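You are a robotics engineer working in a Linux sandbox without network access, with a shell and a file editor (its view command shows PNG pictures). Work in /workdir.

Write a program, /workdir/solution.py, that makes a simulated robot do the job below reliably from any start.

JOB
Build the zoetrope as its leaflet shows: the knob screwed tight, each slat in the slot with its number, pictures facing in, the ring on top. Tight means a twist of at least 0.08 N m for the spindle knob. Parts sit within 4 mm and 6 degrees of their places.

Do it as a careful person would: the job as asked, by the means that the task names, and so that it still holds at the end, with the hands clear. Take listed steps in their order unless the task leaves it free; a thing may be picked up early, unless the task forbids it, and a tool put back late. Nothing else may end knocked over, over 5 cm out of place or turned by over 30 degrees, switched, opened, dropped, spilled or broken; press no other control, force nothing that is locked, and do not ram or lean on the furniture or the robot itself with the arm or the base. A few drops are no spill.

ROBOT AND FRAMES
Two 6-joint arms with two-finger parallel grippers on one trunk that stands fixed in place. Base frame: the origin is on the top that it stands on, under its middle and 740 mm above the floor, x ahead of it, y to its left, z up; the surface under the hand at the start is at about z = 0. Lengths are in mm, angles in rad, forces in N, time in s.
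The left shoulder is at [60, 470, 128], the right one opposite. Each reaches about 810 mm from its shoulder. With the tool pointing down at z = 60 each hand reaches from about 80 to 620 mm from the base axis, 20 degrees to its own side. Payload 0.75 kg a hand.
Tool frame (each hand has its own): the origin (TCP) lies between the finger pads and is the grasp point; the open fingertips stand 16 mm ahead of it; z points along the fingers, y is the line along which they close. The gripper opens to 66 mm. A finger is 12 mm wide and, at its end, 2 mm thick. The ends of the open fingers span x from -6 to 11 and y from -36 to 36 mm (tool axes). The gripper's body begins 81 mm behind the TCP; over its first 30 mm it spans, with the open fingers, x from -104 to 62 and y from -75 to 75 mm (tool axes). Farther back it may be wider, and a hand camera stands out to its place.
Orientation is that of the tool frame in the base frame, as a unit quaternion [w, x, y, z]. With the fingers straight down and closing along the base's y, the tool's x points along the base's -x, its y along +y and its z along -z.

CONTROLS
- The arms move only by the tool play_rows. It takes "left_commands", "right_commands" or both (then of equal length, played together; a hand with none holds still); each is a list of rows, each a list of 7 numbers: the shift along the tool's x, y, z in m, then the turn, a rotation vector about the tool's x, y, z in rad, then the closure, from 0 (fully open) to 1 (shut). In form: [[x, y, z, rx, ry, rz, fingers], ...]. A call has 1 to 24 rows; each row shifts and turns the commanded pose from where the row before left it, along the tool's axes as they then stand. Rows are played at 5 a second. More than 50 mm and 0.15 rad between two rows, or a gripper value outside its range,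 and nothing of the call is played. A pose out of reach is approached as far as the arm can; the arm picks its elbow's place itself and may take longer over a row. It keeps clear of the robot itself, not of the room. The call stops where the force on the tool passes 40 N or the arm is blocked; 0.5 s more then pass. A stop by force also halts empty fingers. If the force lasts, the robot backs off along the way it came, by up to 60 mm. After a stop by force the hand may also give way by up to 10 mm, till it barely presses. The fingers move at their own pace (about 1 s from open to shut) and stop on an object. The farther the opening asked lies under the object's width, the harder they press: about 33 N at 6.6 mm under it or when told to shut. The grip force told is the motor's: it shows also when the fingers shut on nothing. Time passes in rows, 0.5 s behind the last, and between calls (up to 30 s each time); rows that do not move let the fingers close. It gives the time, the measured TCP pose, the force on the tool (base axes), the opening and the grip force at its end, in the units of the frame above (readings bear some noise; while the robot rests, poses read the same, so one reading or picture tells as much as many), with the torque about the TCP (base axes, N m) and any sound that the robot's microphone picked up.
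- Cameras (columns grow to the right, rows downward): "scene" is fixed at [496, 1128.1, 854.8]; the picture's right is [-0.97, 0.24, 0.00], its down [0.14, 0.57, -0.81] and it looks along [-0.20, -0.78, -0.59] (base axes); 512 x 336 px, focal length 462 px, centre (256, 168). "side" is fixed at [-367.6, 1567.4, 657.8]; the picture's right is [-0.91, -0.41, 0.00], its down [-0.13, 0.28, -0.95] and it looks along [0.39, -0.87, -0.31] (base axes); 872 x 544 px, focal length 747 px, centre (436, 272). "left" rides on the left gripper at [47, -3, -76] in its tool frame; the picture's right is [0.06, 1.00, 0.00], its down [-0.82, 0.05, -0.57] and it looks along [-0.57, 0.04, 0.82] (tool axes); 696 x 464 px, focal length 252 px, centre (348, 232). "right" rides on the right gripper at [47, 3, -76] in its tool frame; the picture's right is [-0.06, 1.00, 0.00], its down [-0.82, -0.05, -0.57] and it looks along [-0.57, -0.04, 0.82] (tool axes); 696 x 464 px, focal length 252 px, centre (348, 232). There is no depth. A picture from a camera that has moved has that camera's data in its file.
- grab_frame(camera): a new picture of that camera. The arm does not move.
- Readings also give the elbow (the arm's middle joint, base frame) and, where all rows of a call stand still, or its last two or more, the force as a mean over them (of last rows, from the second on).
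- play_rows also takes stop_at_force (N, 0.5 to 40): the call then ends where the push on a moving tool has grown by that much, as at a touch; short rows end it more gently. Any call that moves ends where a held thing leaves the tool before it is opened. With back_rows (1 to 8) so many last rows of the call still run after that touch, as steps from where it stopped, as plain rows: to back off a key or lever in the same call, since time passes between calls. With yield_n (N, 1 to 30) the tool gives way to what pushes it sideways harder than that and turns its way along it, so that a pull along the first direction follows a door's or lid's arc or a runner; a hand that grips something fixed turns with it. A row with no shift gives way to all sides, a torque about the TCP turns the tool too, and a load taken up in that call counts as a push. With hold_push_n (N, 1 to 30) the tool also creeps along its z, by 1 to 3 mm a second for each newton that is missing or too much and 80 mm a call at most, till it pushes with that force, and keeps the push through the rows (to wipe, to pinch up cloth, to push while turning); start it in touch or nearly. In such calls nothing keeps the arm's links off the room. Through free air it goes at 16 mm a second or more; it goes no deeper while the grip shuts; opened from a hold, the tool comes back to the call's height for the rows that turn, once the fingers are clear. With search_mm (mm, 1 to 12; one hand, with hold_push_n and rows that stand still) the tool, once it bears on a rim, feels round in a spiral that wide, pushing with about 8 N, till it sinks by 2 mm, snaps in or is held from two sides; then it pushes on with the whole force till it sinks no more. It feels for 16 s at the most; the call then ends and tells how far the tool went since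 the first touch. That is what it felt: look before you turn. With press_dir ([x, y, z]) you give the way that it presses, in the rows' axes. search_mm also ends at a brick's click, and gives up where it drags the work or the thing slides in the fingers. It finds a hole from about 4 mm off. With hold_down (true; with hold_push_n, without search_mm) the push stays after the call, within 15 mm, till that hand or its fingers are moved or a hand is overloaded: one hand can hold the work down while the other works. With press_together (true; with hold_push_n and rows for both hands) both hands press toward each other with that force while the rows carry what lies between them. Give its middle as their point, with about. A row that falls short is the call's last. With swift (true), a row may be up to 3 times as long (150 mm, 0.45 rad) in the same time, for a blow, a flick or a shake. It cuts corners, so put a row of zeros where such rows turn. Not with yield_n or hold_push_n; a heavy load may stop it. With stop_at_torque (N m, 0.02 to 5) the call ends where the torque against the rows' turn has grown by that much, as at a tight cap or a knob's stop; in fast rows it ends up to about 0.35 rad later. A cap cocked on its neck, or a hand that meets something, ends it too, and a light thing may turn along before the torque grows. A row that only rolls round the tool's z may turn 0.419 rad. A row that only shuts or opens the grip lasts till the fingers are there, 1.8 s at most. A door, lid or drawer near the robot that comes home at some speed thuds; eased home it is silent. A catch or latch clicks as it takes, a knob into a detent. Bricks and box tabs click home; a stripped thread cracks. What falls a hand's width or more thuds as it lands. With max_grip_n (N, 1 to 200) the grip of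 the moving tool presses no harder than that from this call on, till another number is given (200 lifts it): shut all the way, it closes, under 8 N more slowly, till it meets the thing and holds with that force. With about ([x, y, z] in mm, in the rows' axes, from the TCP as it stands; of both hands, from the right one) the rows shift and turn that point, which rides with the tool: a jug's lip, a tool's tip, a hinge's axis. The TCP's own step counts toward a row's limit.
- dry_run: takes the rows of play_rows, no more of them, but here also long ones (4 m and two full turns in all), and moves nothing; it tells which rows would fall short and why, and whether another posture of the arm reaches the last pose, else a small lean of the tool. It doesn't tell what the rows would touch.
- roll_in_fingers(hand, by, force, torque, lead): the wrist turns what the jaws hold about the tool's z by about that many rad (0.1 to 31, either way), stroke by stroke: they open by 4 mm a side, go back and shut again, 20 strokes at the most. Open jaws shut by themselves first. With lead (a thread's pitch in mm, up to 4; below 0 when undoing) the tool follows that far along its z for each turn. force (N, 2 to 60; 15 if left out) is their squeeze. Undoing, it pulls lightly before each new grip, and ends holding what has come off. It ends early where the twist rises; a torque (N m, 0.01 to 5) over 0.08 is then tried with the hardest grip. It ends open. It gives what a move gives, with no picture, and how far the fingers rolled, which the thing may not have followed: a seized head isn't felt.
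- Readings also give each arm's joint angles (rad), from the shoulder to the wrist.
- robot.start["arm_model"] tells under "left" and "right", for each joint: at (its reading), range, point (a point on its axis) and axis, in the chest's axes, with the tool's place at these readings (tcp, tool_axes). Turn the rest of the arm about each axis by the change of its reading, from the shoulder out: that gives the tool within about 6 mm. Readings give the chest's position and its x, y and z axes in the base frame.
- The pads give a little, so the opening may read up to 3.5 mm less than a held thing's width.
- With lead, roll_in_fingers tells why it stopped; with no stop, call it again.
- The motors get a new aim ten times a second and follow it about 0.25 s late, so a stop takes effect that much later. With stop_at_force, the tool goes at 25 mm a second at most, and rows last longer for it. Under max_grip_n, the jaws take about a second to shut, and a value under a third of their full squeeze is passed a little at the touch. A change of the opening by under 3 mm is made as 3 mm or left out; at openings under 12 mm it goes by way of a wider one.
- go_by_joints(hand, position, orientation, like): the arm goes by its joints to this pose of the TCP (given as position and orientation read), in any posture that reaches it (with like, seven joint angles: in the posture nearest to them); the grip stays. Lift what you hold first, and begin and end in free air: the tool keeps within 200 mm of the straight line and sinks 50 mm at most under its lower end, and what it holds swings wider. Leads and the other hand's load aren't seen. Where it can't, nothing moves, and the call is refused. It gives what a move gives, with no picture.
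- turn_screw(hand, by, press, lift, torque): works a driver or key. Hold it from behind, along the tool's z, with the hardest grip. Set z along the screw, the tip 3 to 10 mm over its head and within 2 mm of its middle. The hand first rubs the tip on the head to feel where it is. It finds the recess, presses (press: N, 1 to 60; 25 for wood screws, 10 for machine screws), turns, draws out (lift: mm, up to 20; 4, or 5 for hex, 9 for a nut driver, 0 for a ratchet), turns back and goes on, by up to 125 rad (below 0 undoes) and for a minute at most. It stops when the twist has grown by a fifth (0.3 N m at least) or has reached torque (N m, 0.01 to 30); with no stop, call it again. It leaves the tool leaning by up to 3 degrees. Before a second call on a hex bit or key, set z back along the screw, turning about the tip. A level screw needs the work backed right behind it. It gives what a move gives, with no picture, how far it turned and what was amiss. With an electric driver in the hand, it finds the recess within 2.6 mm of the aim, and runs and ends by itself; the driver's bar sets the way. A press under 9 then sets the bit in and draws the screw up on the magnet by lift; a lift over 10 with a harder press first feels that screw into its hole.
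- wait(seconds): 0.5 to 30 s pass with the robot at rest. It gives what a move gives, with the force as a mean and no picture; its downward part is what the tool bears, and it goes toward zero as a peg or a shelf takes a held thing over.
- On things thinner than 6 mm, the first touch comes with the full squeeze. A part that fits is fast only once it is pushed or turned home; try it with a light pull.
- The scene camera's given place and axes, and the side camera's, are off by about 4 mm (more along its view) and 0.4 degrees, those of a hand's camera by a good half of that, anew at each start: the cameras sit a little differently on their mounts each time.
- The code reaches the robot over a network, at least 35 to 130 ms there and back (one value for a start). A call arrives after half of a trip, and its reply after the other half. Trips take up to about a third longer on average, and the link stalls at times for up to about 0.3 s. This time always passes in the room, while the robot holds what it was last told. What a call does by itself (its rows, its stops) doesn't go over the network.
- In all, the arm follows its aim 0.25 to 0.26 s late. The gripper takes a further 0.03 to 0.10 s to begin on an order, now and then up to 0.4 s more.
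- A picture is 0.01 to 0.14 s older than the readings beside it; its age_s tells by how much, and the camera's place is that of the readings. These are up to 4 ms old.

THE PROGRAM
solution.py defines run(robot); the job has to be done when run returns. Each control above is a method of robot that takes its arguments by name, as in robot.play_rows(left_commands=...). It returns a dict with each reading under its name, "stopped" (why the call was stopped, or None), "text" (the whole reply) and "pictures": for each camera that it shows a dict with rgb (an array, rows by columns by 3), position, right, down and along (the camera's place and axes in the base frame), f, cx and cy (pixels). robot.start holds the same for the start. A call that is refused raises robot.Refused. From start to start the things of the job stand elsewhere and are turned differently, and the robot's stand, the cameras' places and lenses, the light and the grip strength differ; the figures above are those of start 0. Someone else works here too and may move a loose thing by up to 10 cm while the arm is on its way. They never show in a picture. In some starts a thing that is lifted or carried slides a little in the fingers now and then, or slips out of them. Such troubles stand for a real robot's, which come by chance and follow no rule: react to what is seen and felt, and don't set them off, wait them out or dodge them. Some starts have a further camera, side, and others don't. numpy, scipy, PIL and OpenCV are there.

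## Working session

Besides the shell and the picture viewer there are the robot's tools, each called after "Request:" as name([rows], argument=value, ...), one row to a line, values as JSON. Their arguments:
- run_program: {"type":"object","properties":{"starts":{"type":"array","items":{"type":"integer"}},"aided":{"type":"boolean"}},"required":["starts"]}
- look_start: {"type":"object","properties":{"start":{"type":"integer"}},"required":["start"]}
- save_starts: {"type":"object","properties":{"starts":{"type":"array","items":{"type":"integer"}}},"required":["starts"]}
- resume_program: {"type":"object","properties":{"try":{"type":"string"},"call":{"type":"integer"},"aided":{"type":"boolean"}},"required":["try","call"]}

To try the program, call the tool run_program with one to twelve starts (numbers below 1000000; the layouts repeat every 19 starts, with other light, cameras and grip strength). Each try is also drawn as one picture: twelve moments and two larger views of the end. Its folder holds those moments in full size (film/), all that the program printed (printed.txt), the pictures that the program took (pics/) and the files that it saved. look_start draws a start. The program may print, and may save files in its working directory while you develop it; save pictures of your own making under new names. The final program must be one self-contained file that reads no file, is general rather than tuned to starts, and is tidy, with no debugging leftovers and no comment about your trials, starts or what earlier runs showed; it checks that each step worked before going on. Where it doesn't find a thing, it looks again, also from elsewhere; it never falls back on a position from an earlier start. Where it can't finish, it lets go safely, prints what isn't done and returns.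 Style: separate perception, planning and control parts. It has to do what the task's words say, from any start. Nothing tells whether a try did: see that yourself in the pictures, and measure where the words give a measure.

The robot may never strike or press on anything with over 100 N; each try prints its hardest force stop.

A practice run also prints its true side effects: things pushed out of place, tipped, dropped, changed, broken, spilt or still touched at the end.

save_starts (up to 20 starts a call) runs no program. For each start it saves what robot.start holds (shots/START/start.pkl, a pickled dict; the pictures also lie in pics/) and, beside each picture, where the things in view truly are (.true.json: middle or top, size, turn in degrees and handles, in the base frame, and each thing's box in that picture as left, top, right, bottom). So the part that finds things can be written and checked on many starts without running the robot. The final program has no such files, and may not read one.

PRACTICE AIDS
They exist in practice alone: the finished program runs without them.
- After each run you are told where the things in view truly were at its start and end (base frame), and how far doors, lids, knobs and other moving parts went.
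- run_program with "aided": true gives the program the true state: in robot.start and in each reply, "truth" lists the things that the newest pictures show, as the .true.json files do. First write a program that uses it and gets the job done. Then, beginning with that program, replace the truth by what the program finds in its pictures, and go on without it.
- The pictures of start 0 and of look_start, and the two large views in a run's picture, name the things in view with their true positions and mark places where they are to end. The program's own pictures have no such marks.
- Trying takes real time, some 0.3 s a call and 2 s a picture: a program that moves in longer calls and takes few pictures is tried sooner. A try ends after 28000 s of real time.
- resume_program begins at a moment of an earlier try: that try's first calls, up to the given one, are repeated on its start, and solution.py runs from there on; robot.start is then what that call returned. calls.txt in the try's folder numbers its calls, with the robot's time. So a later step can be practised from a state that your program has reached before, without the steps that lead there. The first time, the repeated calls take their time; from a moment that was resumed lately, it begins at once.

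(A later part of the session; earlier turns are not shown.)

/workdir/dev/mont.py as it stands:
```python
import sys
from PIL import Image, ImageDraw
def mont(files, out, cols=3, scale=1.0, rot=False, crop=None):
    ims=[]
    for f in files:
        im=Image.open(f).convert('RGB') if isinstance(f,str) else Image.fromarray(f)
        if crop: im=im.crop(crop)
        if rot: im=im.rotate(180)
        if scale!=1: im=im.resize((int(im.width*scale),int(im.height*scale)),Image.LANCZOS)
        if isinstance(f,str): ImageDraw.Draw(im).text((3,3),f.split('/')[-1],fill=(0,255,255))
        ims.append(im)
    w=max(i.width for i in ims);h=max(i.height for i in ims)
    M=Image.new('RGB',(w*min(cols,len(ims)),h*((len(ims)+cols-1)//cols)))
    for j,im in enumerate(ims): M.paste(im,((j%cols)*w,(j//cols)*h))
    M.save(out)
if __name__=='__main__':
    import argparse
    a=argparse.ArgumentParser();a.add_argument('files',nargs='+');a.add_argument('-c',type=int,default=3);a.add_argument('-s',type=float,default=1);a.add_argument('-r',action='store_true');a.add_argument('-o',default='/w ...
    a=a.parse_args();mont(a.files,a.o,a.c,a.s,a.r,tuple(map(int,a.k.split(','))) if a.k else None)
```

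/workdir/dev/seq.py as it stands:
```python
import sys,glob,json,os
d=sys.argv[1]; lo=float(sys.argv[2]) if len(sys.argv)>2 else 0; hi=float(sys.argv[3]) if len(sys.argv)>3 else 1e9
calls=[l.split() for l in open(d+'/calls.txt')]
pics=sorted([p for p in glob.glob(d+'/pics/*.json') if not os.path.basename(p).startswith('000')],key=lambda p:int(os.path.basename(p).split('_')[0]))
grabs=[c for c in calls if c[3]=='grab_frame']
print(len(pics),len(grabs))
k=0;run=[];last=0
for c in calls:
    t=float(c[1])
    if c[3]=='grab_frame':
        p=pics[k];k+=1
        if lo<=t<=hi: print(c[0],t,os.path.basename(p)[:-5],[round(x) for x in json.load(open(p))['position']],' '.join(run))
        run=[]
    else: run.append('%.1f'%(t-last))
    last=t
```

View /workdir/tmp/ends1.png

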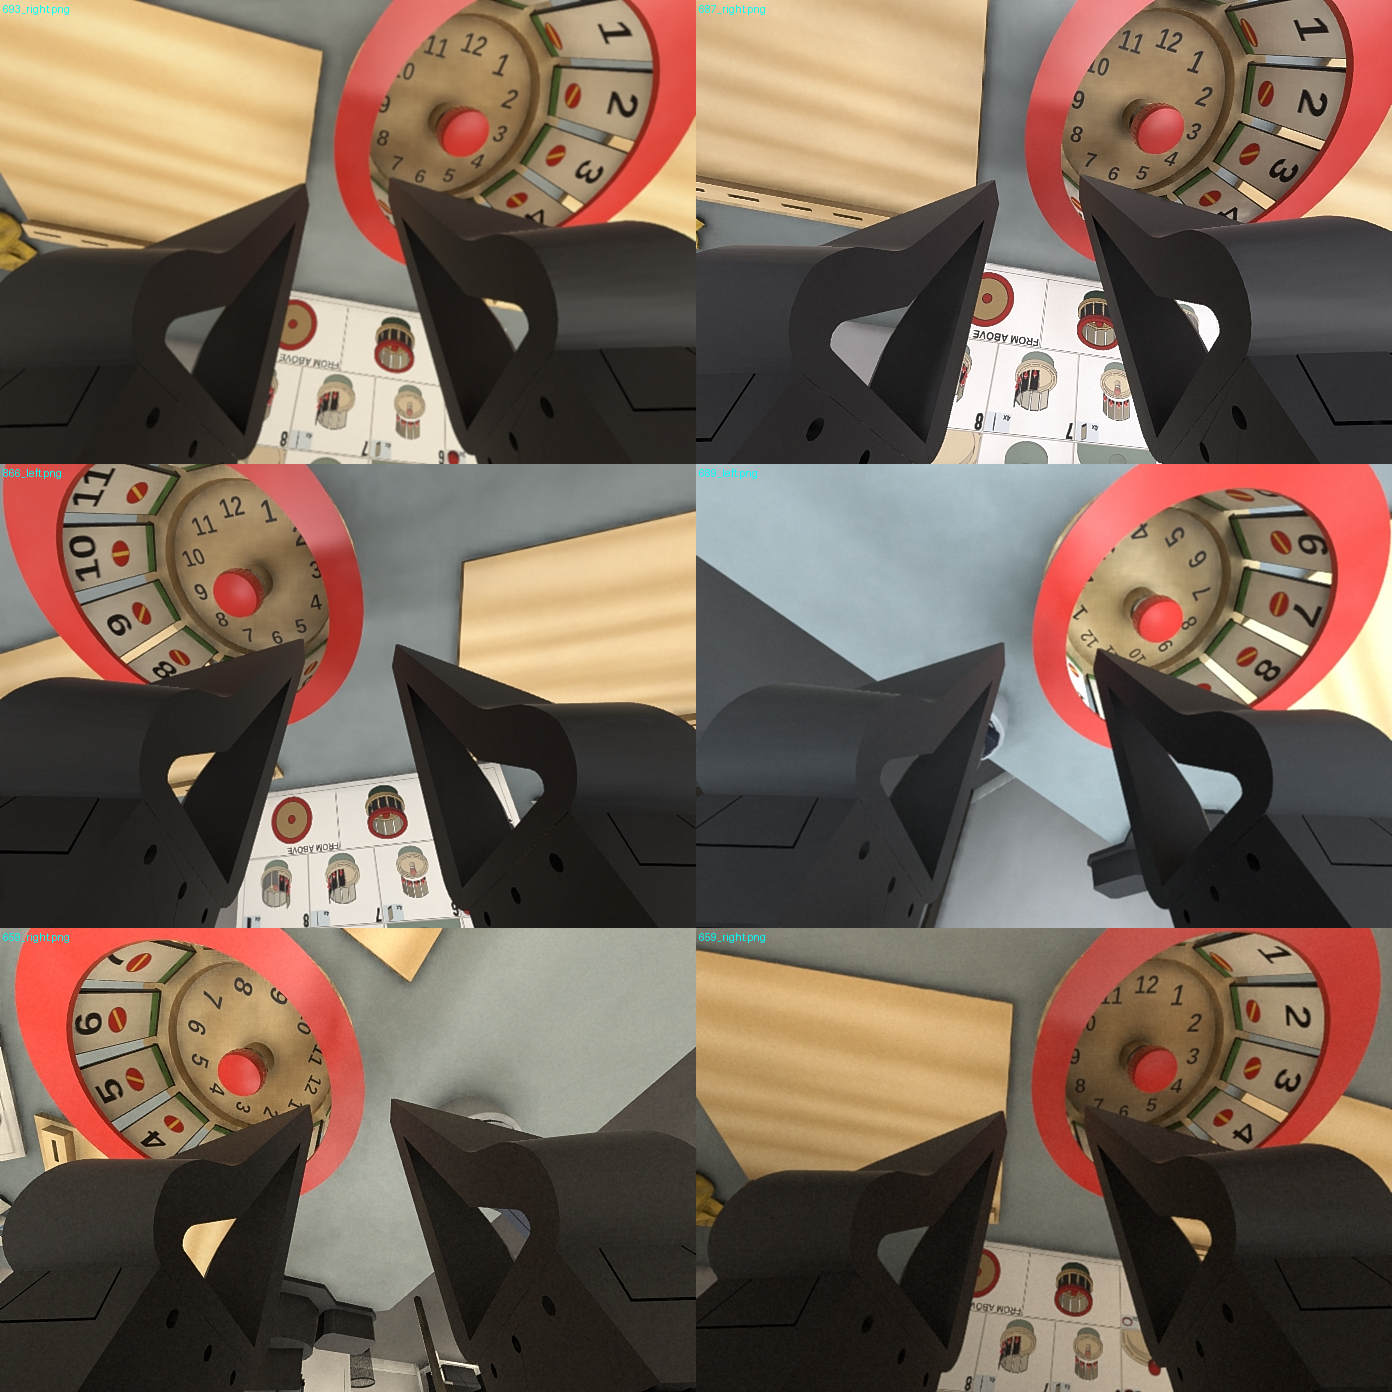

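View /workdir/tmp/ends2.png

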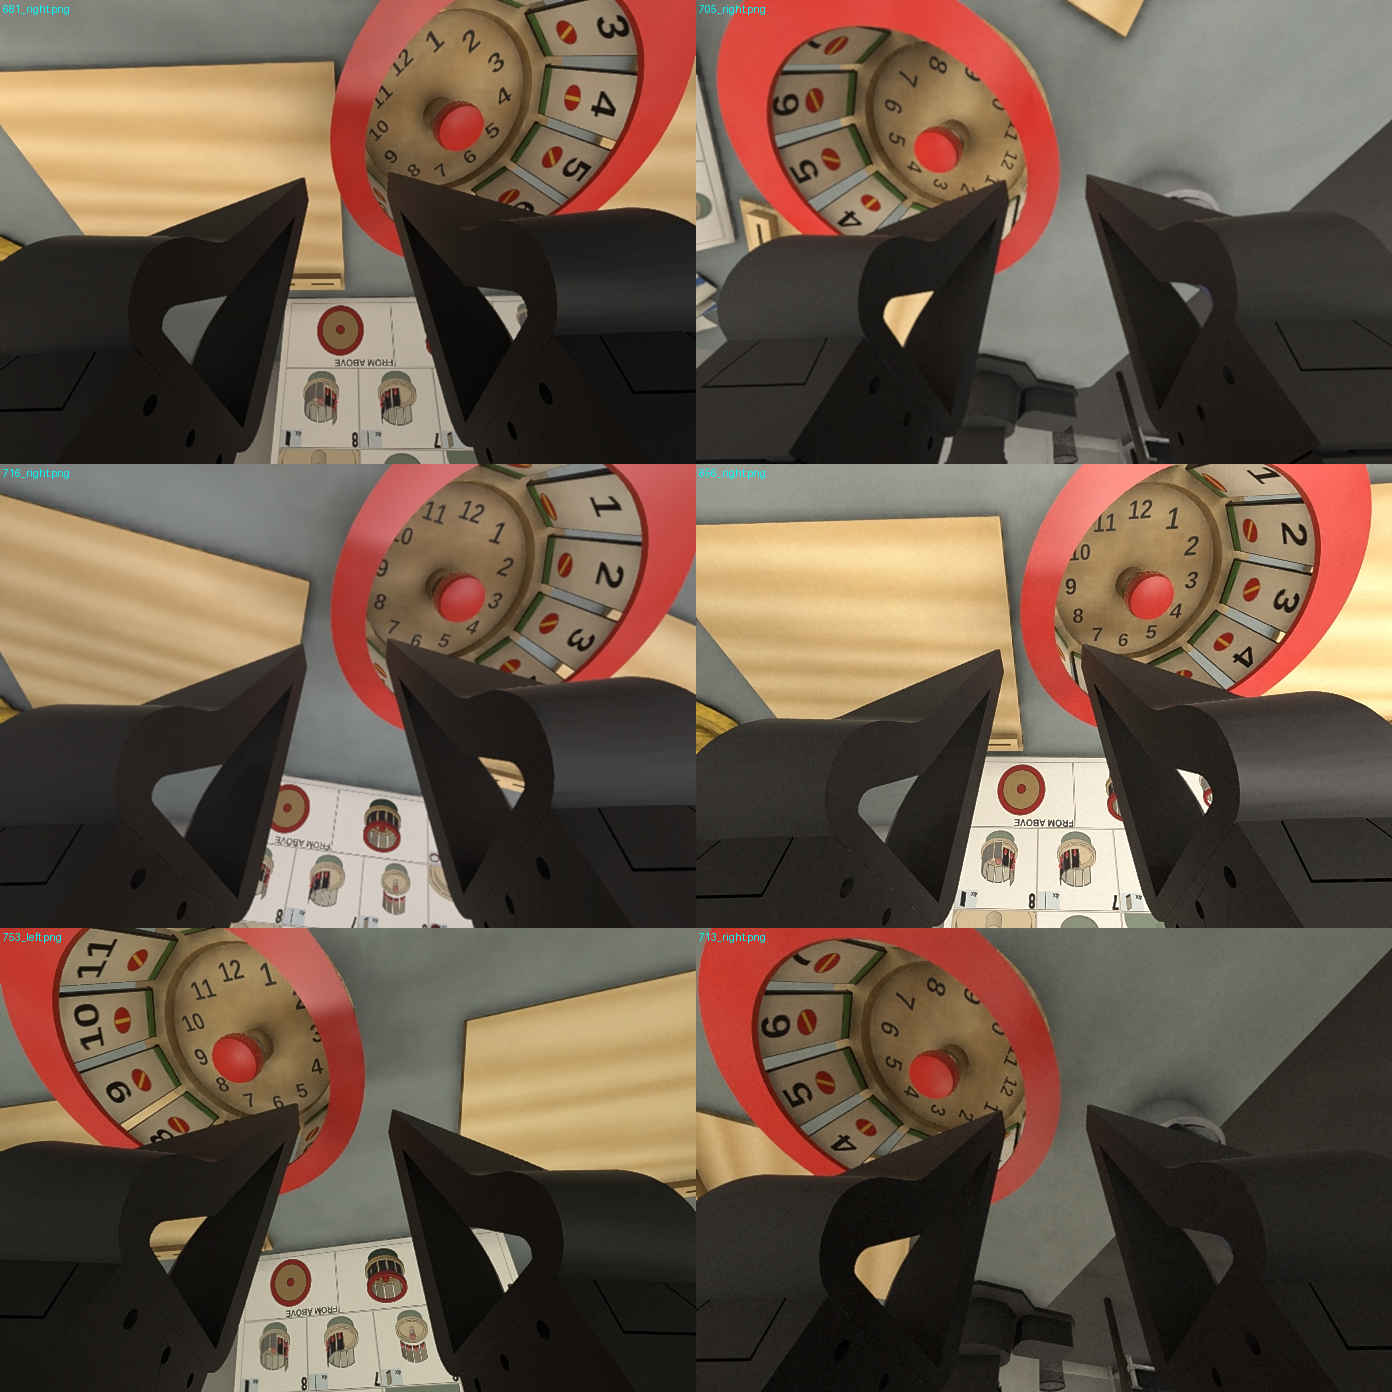

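```bash
cd /workdir && for s in 203 205 207; do echo == $s; python dev/seq.py runs/052_start$s 85 2000 | awk '{printf "%s %s %s%s%s n=%d | ", $2,$3,$4,$5,$6,NF-6} END{print ""}'; done; python dev/mont.py $(ls runs/052_start200/pics/*.png | sort -V | tail -8) -c 4 -s 0.55 -o tmp/m.png
```

```text
== 203
108   n=-4 | 88.1 066_right [284,-312,207] n=2 | 90.3 068_right [288,-189,208] n=1 | 93.4 071_right [235,-183,264] n=1 | 98.9 075_left [231,523,188] n=2 | 103.5 077_left [142,290,172] n=1 | 108.7 081_right [320,-344,179] n=2 | 116.6 086_left [285,128,191] n=3 | 137.8 106_left [223,84,269] n=16 | 140.5 108_left [155,104,219] n=1 | 146.8 112_left [199,512,142] n=2 | 160.3 123_left [215,88,202] n=8 | 174.5 135_left [214,90,216] n=10 | 179.0 139_left [242,324,159] n=2 | 192.0 148_left [247,91,210] n=7 | 196.0 150_right [240,-221,197] n=1 | 212.9 162_left [200,143,298] n=9 | 215.6 164_left [154,103,266] n=1 | 221.8 167_right [170,-138,320] n=2 | 224.1 169_right [226,-43,265] n=1 | 226.5 172_right [170,-36,256] n=1 | 236.2 177_left [70,219,66] n=3 | 262.0 194_left [294,305,148] n=15 | 273.2 203_left [214,88,201] n=7 | 283.7 214_left [214,89,211] n=9 | 293.2 218_right [392,-362,149] n=3 | 305.3 227_right [268,84,197] n=7 | 320.8 238_right [271,85,188] n=9 | 338.3 251_right [269,83,183] n=11 | 352.6 260_right [269,82,180] n=7 | 366.7 268_right [269,82,185] n=7 | 379.4 275_right [270,83,184] n=5 | 392.0 281_right [269,83,182] n=5 | 407.0 291_right [270,83,184] n=8 | 419.9 303_right [230,9,228] n=10 | 423.8 306_right [197,-50,259] n=2 | 429.1 309_right [447,-215,215] n=2 | 445.6 319_right [138,24,233] n=8 | 459.2 330_right [173,7,260] n=10 | 465.1 333_right [181,-115,262] n=2 | 475.2 338_left [432,379,212] n=3 | 492.3 347_left [146,15,230] n=8 | 507.6 361_left [178,-5,266] n=12 | 512.8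 364_left [183,92,262] n=2 | 523.1 369_right [447,-285,211] n=3 | 541.4 378_right [199,-40,236] n=8 | 555.0 390_right [257,-17,254] n=10 | 568.0 394_left [438,218,212] n=3 | 585.2 404_left [145,19,231] n=8 | 598.6 415_left [179,-5,261] n=10 | 605.6 418_left [427,487,209] n=2 | 625.6 429_left [145,20,223] n=9 | 631.7 435_left [138,24,241] n=5 | 648.8 447_right [343,-102,230] n=10 | 657.3 451_left [142,23,235] n=3 | 673.4 464_left [176,-2,264] n=12 | 682.2 468_right [447,-154,213] n=3 | 698.2 479_right [138,24,233] n=9 | 711.1 489_right [172,8,254] n=9 | 717.2 492_right [178,-116,262] n=2 | 727.6 497_left [433,326,210] n=3 | 746.5 508_left [144,19,228] n=10 | 760.3 519_left [177,-3,267] n=10 | 770.9 524_right [448,-231,212] n=3 | 789.4 533_right [192,-36,236] n=8 | 804.0 546_right [258,-19,253] n=11 | 816.4 550_left [431,433,212] n=3 | 835.6 560_left [147,20,227] n=9 | 848.9 572_left [178,-5,264] n=10 | 854.0 575_left [183,91,262] n=2 | 864.0 579_right [451,-10,211] n=3 | 883.7 591_right [199,-42,235] n=11 | 899.8 606_right [256,-19,258] n=13 | 905.4 609_right [446,-264,217] n=2 | 919.8 618_right [139,24,235] n=8 | 933.6 629_right [172,5,249] n=10 | 944.2 634_left [436,270,212] n=3 | 961.1 643_left [143,22,234] n=8 | 970.2 651_left [158,35,256] n=7 | 978.2 655_right [290,-195,150] n=3 | 997.2 669_left [155,247,314] n=12 | 998.4 670_right [186,-13,260] n=0 | 1009.3 680_right [191,-11,264] n=9 | 1009.8 681_right [191,-11,264] n=0 | 
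== 205
108   n=-4 | 85.9 066_right [332,-390,207] n=2 | 87.9 068_right [346,-272,203] n=1 | 90.5 071_right [276,-276,262] n=1 | 94.7 074_left [339,246,160] n=2 | 98.5 077_left [543,455,147] n=1 | 101.9 079_left [568,517,140] n=1 | 108.2 083_right [233,-394,182] n=2 | 113.4 087_left [487,409,299] n=2 | 114.3 089_left [488,417,299] n=1 | 150.4 105_left [506,423,300] n=10 | 151.3 107_left [507,432,298] n=1 | 153.5 109_left [540,454,153] n=1 | 158.7 113_left [611,488,138] n=2 | 217.0 145_left [503,425,302] n=26 | 217.9 147_left [504,434,306] n=1 | 224.9 151_left [292,40,184] n=2 | 249.8 171_left [195,90,247] n=18 | 252.2 174_left [149,53,216] n=1 | 260.5 178_left [473,230,143] n=3 | 276.3 191_left [216,39,198] n=11 | 286.6 199_left [217,38,205] n=6 | 292.2 202_left [220,433,158] n=2 | 303.6 211_left [193,16,205] n=7 | 308.3 213_right [98,-165,151] n=1 | 325.4 224_left [193,89,295] n=9 | 327.9 226_left [150,53,263] n=1 | 334.2 230_right [163,-192,319] n=2 | 336.8 232_right [257,-94,264] n=1 | 340.5 234_right [182,-36,278] n=1 | 348.1 238_left [292,300,148] n=3 | 359.5 248_left [219,38,199] n=8 | 371.2 260_left [215,39,209] n=10 | 378.7 264_right [242,-386,147] n=3 | 394.2 274_right [265,27,197] n=8 | 408.7 284_right [269,24,181] n=9 | 421.8 292_right [270,24,172] n=6 | 436.3 302_right [269,24,176] n=8 | 449.6 309_right [270,24,175] n=6 | 463.2 318_right [269,24,176] n=7 | 476.9 326_right [270,24,175] n=7 | 494.0 339_right [270,24,174] n=11 | 507.2 350_right [214,-46,224] n=10 | 516.1 355_right [510,-207,213] n=3 | 534.6 365_right [141,-36,232] n=9 | 549.9 380_right [192,-69,260] n=13 | 560.4 384_left [481,309,209] n=3 | 577.8 394_left [140,44,231] n=8 | 592.0 406_left [149,2,252] n=11 | 602.4 410_right [504,-367,211] n=3 | 620.5 421_right [143,-41,232] n=9 | 635.6 435_right [190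,-64,259] n=13 | 646.1 440_left [466,144,209] n=3 | 665.3 453_left [142,46,228] n=12 | 679.1 466_left [147,3,251] n=11 | 688.2 470_left [493,416,206] n=3 | 706.4 481_left [141,48,229] n=10 | 724.7 499_left [150,-2,250] n=16 | 735.0 503_right [513,-152,209] n=3 | 755.6 516_right [144,-44,232] n=11 | 768.6 527_right [190,-62,254] n=10 | 779.0 531_left [474,254,209] n=3 | 795.8 541_left [141,44,231] n=8 | 808.1 551_left [149,1,251] n=9 | 818.4 555_right [506,-314,210] n=3 | 838.1 568_right [144,-42,230] n=11 | 854.1 583_right [193,-69,256] n=14 | 864.6 587_left [488,361,210] n=3 | 882.5 599_left [141,43,228] n=10 | 895.7 610_left [148,-4,252] n=10 | 906.3 614_right [516,-97,207] n=3 | 927.9 628_right [141,-40,233] n=12 | 941.8 640_right [191,-66,256] n=11 | 952.4 644_right [506,-256,210] n=3 | 972.5 657_right [143,-40,230] n=12 | 985.1 669_right [191,-60,250] n=10 | 995.6 673_left [469,202,210] n=3 | 1012.6 682_left [142,46,230] n=8 | 1022.7 691_left [161,43,251] n=8 | 1030.3 696_right [330,-305,149] n=3 | 1044.8 705_left [157,197,199] n=8 | 1045.8 706_right [207,-77,258] n=0 | 1055.2 715_right [204,-75,262] n=8 | 1055.6 716_right [204,-75,262] n=0 | 
== 207
111   n=-4 | 85.4 066_right [333,-266,205] n=1 | 88.0 069_right [232,-258,264] n=1 | 92.4 072_left [307,510,172] n=2 | 95.2 075_left [185,417,177] n=1 | 101.0 079_right [517,-269,189] n=2 | 110.3 084_left [301,64,176] n=3 | 137.7 112_left [199,89,249] n=23 | 140.0 114_left [151,57,216] n=1 | 146.6 118_left [358,470,136] n=2 | 161.2 129_left [212,37,196] n=9 | 177.4 147_left [208,38,208] n=15 | 181.4 150_left [226,249,158] n=2 | 193.4 160_left [231,41,204] n=8 | 197.1 163_right [228,-274,200] n=1 | 217.2 180_left [199,92,298] n=15 | 219.7 182_left [153,54,266] n=1 | 226.4 186_right [228,-200,322] n=2 | 228.4 188_right [255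,-94,264] n=1 | 232.1 190_right [182,-28,279] n=1 | 239.8 195_left [179,413,147] n=3 | 253.5 209_left [182,414,176] n=12 | 257.6 212_left [167,360,135] n=2 | 270.6 224_left [210,34,195] n=10 | 278.7 233_left [209,35,211] n=7 | 290.8 238_right [636,-232,150] n=4 | 326.6 259_right [307,-324,146] n=18 | 342.3 270_right [268,27,200] n=9 | 360.4 286_right [275,26,184] n=14 | 373.6 294_right [272,26,177] n=6 | 386.0 300_right [272,26,176] n=5 | 399.4 309_right [271,24,177] n=7 | 413.0 317_right [272,24,177] n=6 | 427.1 325_right [271,24,175] n=7 | 443.0 336_right [270,25,178] n=9 | 454.8 347_right [220,-46,223] n=9 | 463.8 351_right [505,-207,212] n=3 | 483.6 364_right [134,-33,225] n=11 | 496.3 375_right [188,-69,247] n=10 | 506.9 380_left [510,318,210] n=3 | 525.1 391_left [143,41,232] n=10 | 538.2 404_left [150,1,269] n=11 | 542.0 407_left [150,72,259] n=2 | 543.1 409_left [148,70,261] n=1 | 545.7 411_left [222,61,260] n=1 | 556.5 415_right [494,-373,213] n=3 | 574.9 427_right [140,-45,232] n=10 | 589.1 439_right [189,-70,254] n=11 | 600.2 444_left [512,157,209] n=3 | 616.1 453_left [144,40,231] n=8 | 633.9 472_left [152,0,256] n=17 | 642.2 476_left [511,425,205] n=3 | 661.3 489_left [144,43,227] n=11 | 679.2 507_left [151,-1,259] n=17 | 689.4 511_right [507,-154,212] n=3 | 707.6 522_right [142,-45,230] n=9 | 721.4 535_right [189,-70,255] n=12 | 725.8 538_right [142,-143,263] n=2 | 735.3 543_left [511,265,210] n=3 | 751.9 552_left [145,41,232] n=8 | 767.2 567_left [149,-5,267] n=14 | 777.9 572_right [497,-317,213] n=3 | 794.8 581_right [140,-41,230] n=8 | 809.0 594_right [191,-71,256] n=12 | 819.5 599_left [509,372,209] n=3 | 835.9 608_left [141,37,231] n=8 | 853.8 626_left [149,0,256] n=17 | 864.1 631_right [513,-100,213] n=3 | 883.9 644_right [140,-42,230] n=12 | 895.5 654_right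 [190,-65,253] n=9 | 905.9 658_right [497,-264,215] n=3 | 923.8 669_right [141,-45,229] n=9 | 936.6 680_right [185,-64,250] n=10 | 947.2 684_left [512,211,210] n=3 | 964.7 695_left [144,45,233] n=9 | 974.0 704_left [166,34,260] n=8 | 977.9 707_left [141,108,261] n=2 | 985.0 711_right [298,-277,149] n=3 | 999.2 721_left [159,196,314] n=9 | 1000.3 722_right [225,-77,256] n=0 | 1010.1 731_right [227,-82,268] n=8 | 1017.2 736_right [193,-104,298] n=3 | 1020.0 738_right [265,-104,300] n=1 | 1024.0 740_right [134,-54,293] n=1 | 1040.6 752_left [208,73,258] n=11 | 1041.0 753_left [208,73,258] n=0 | 
```

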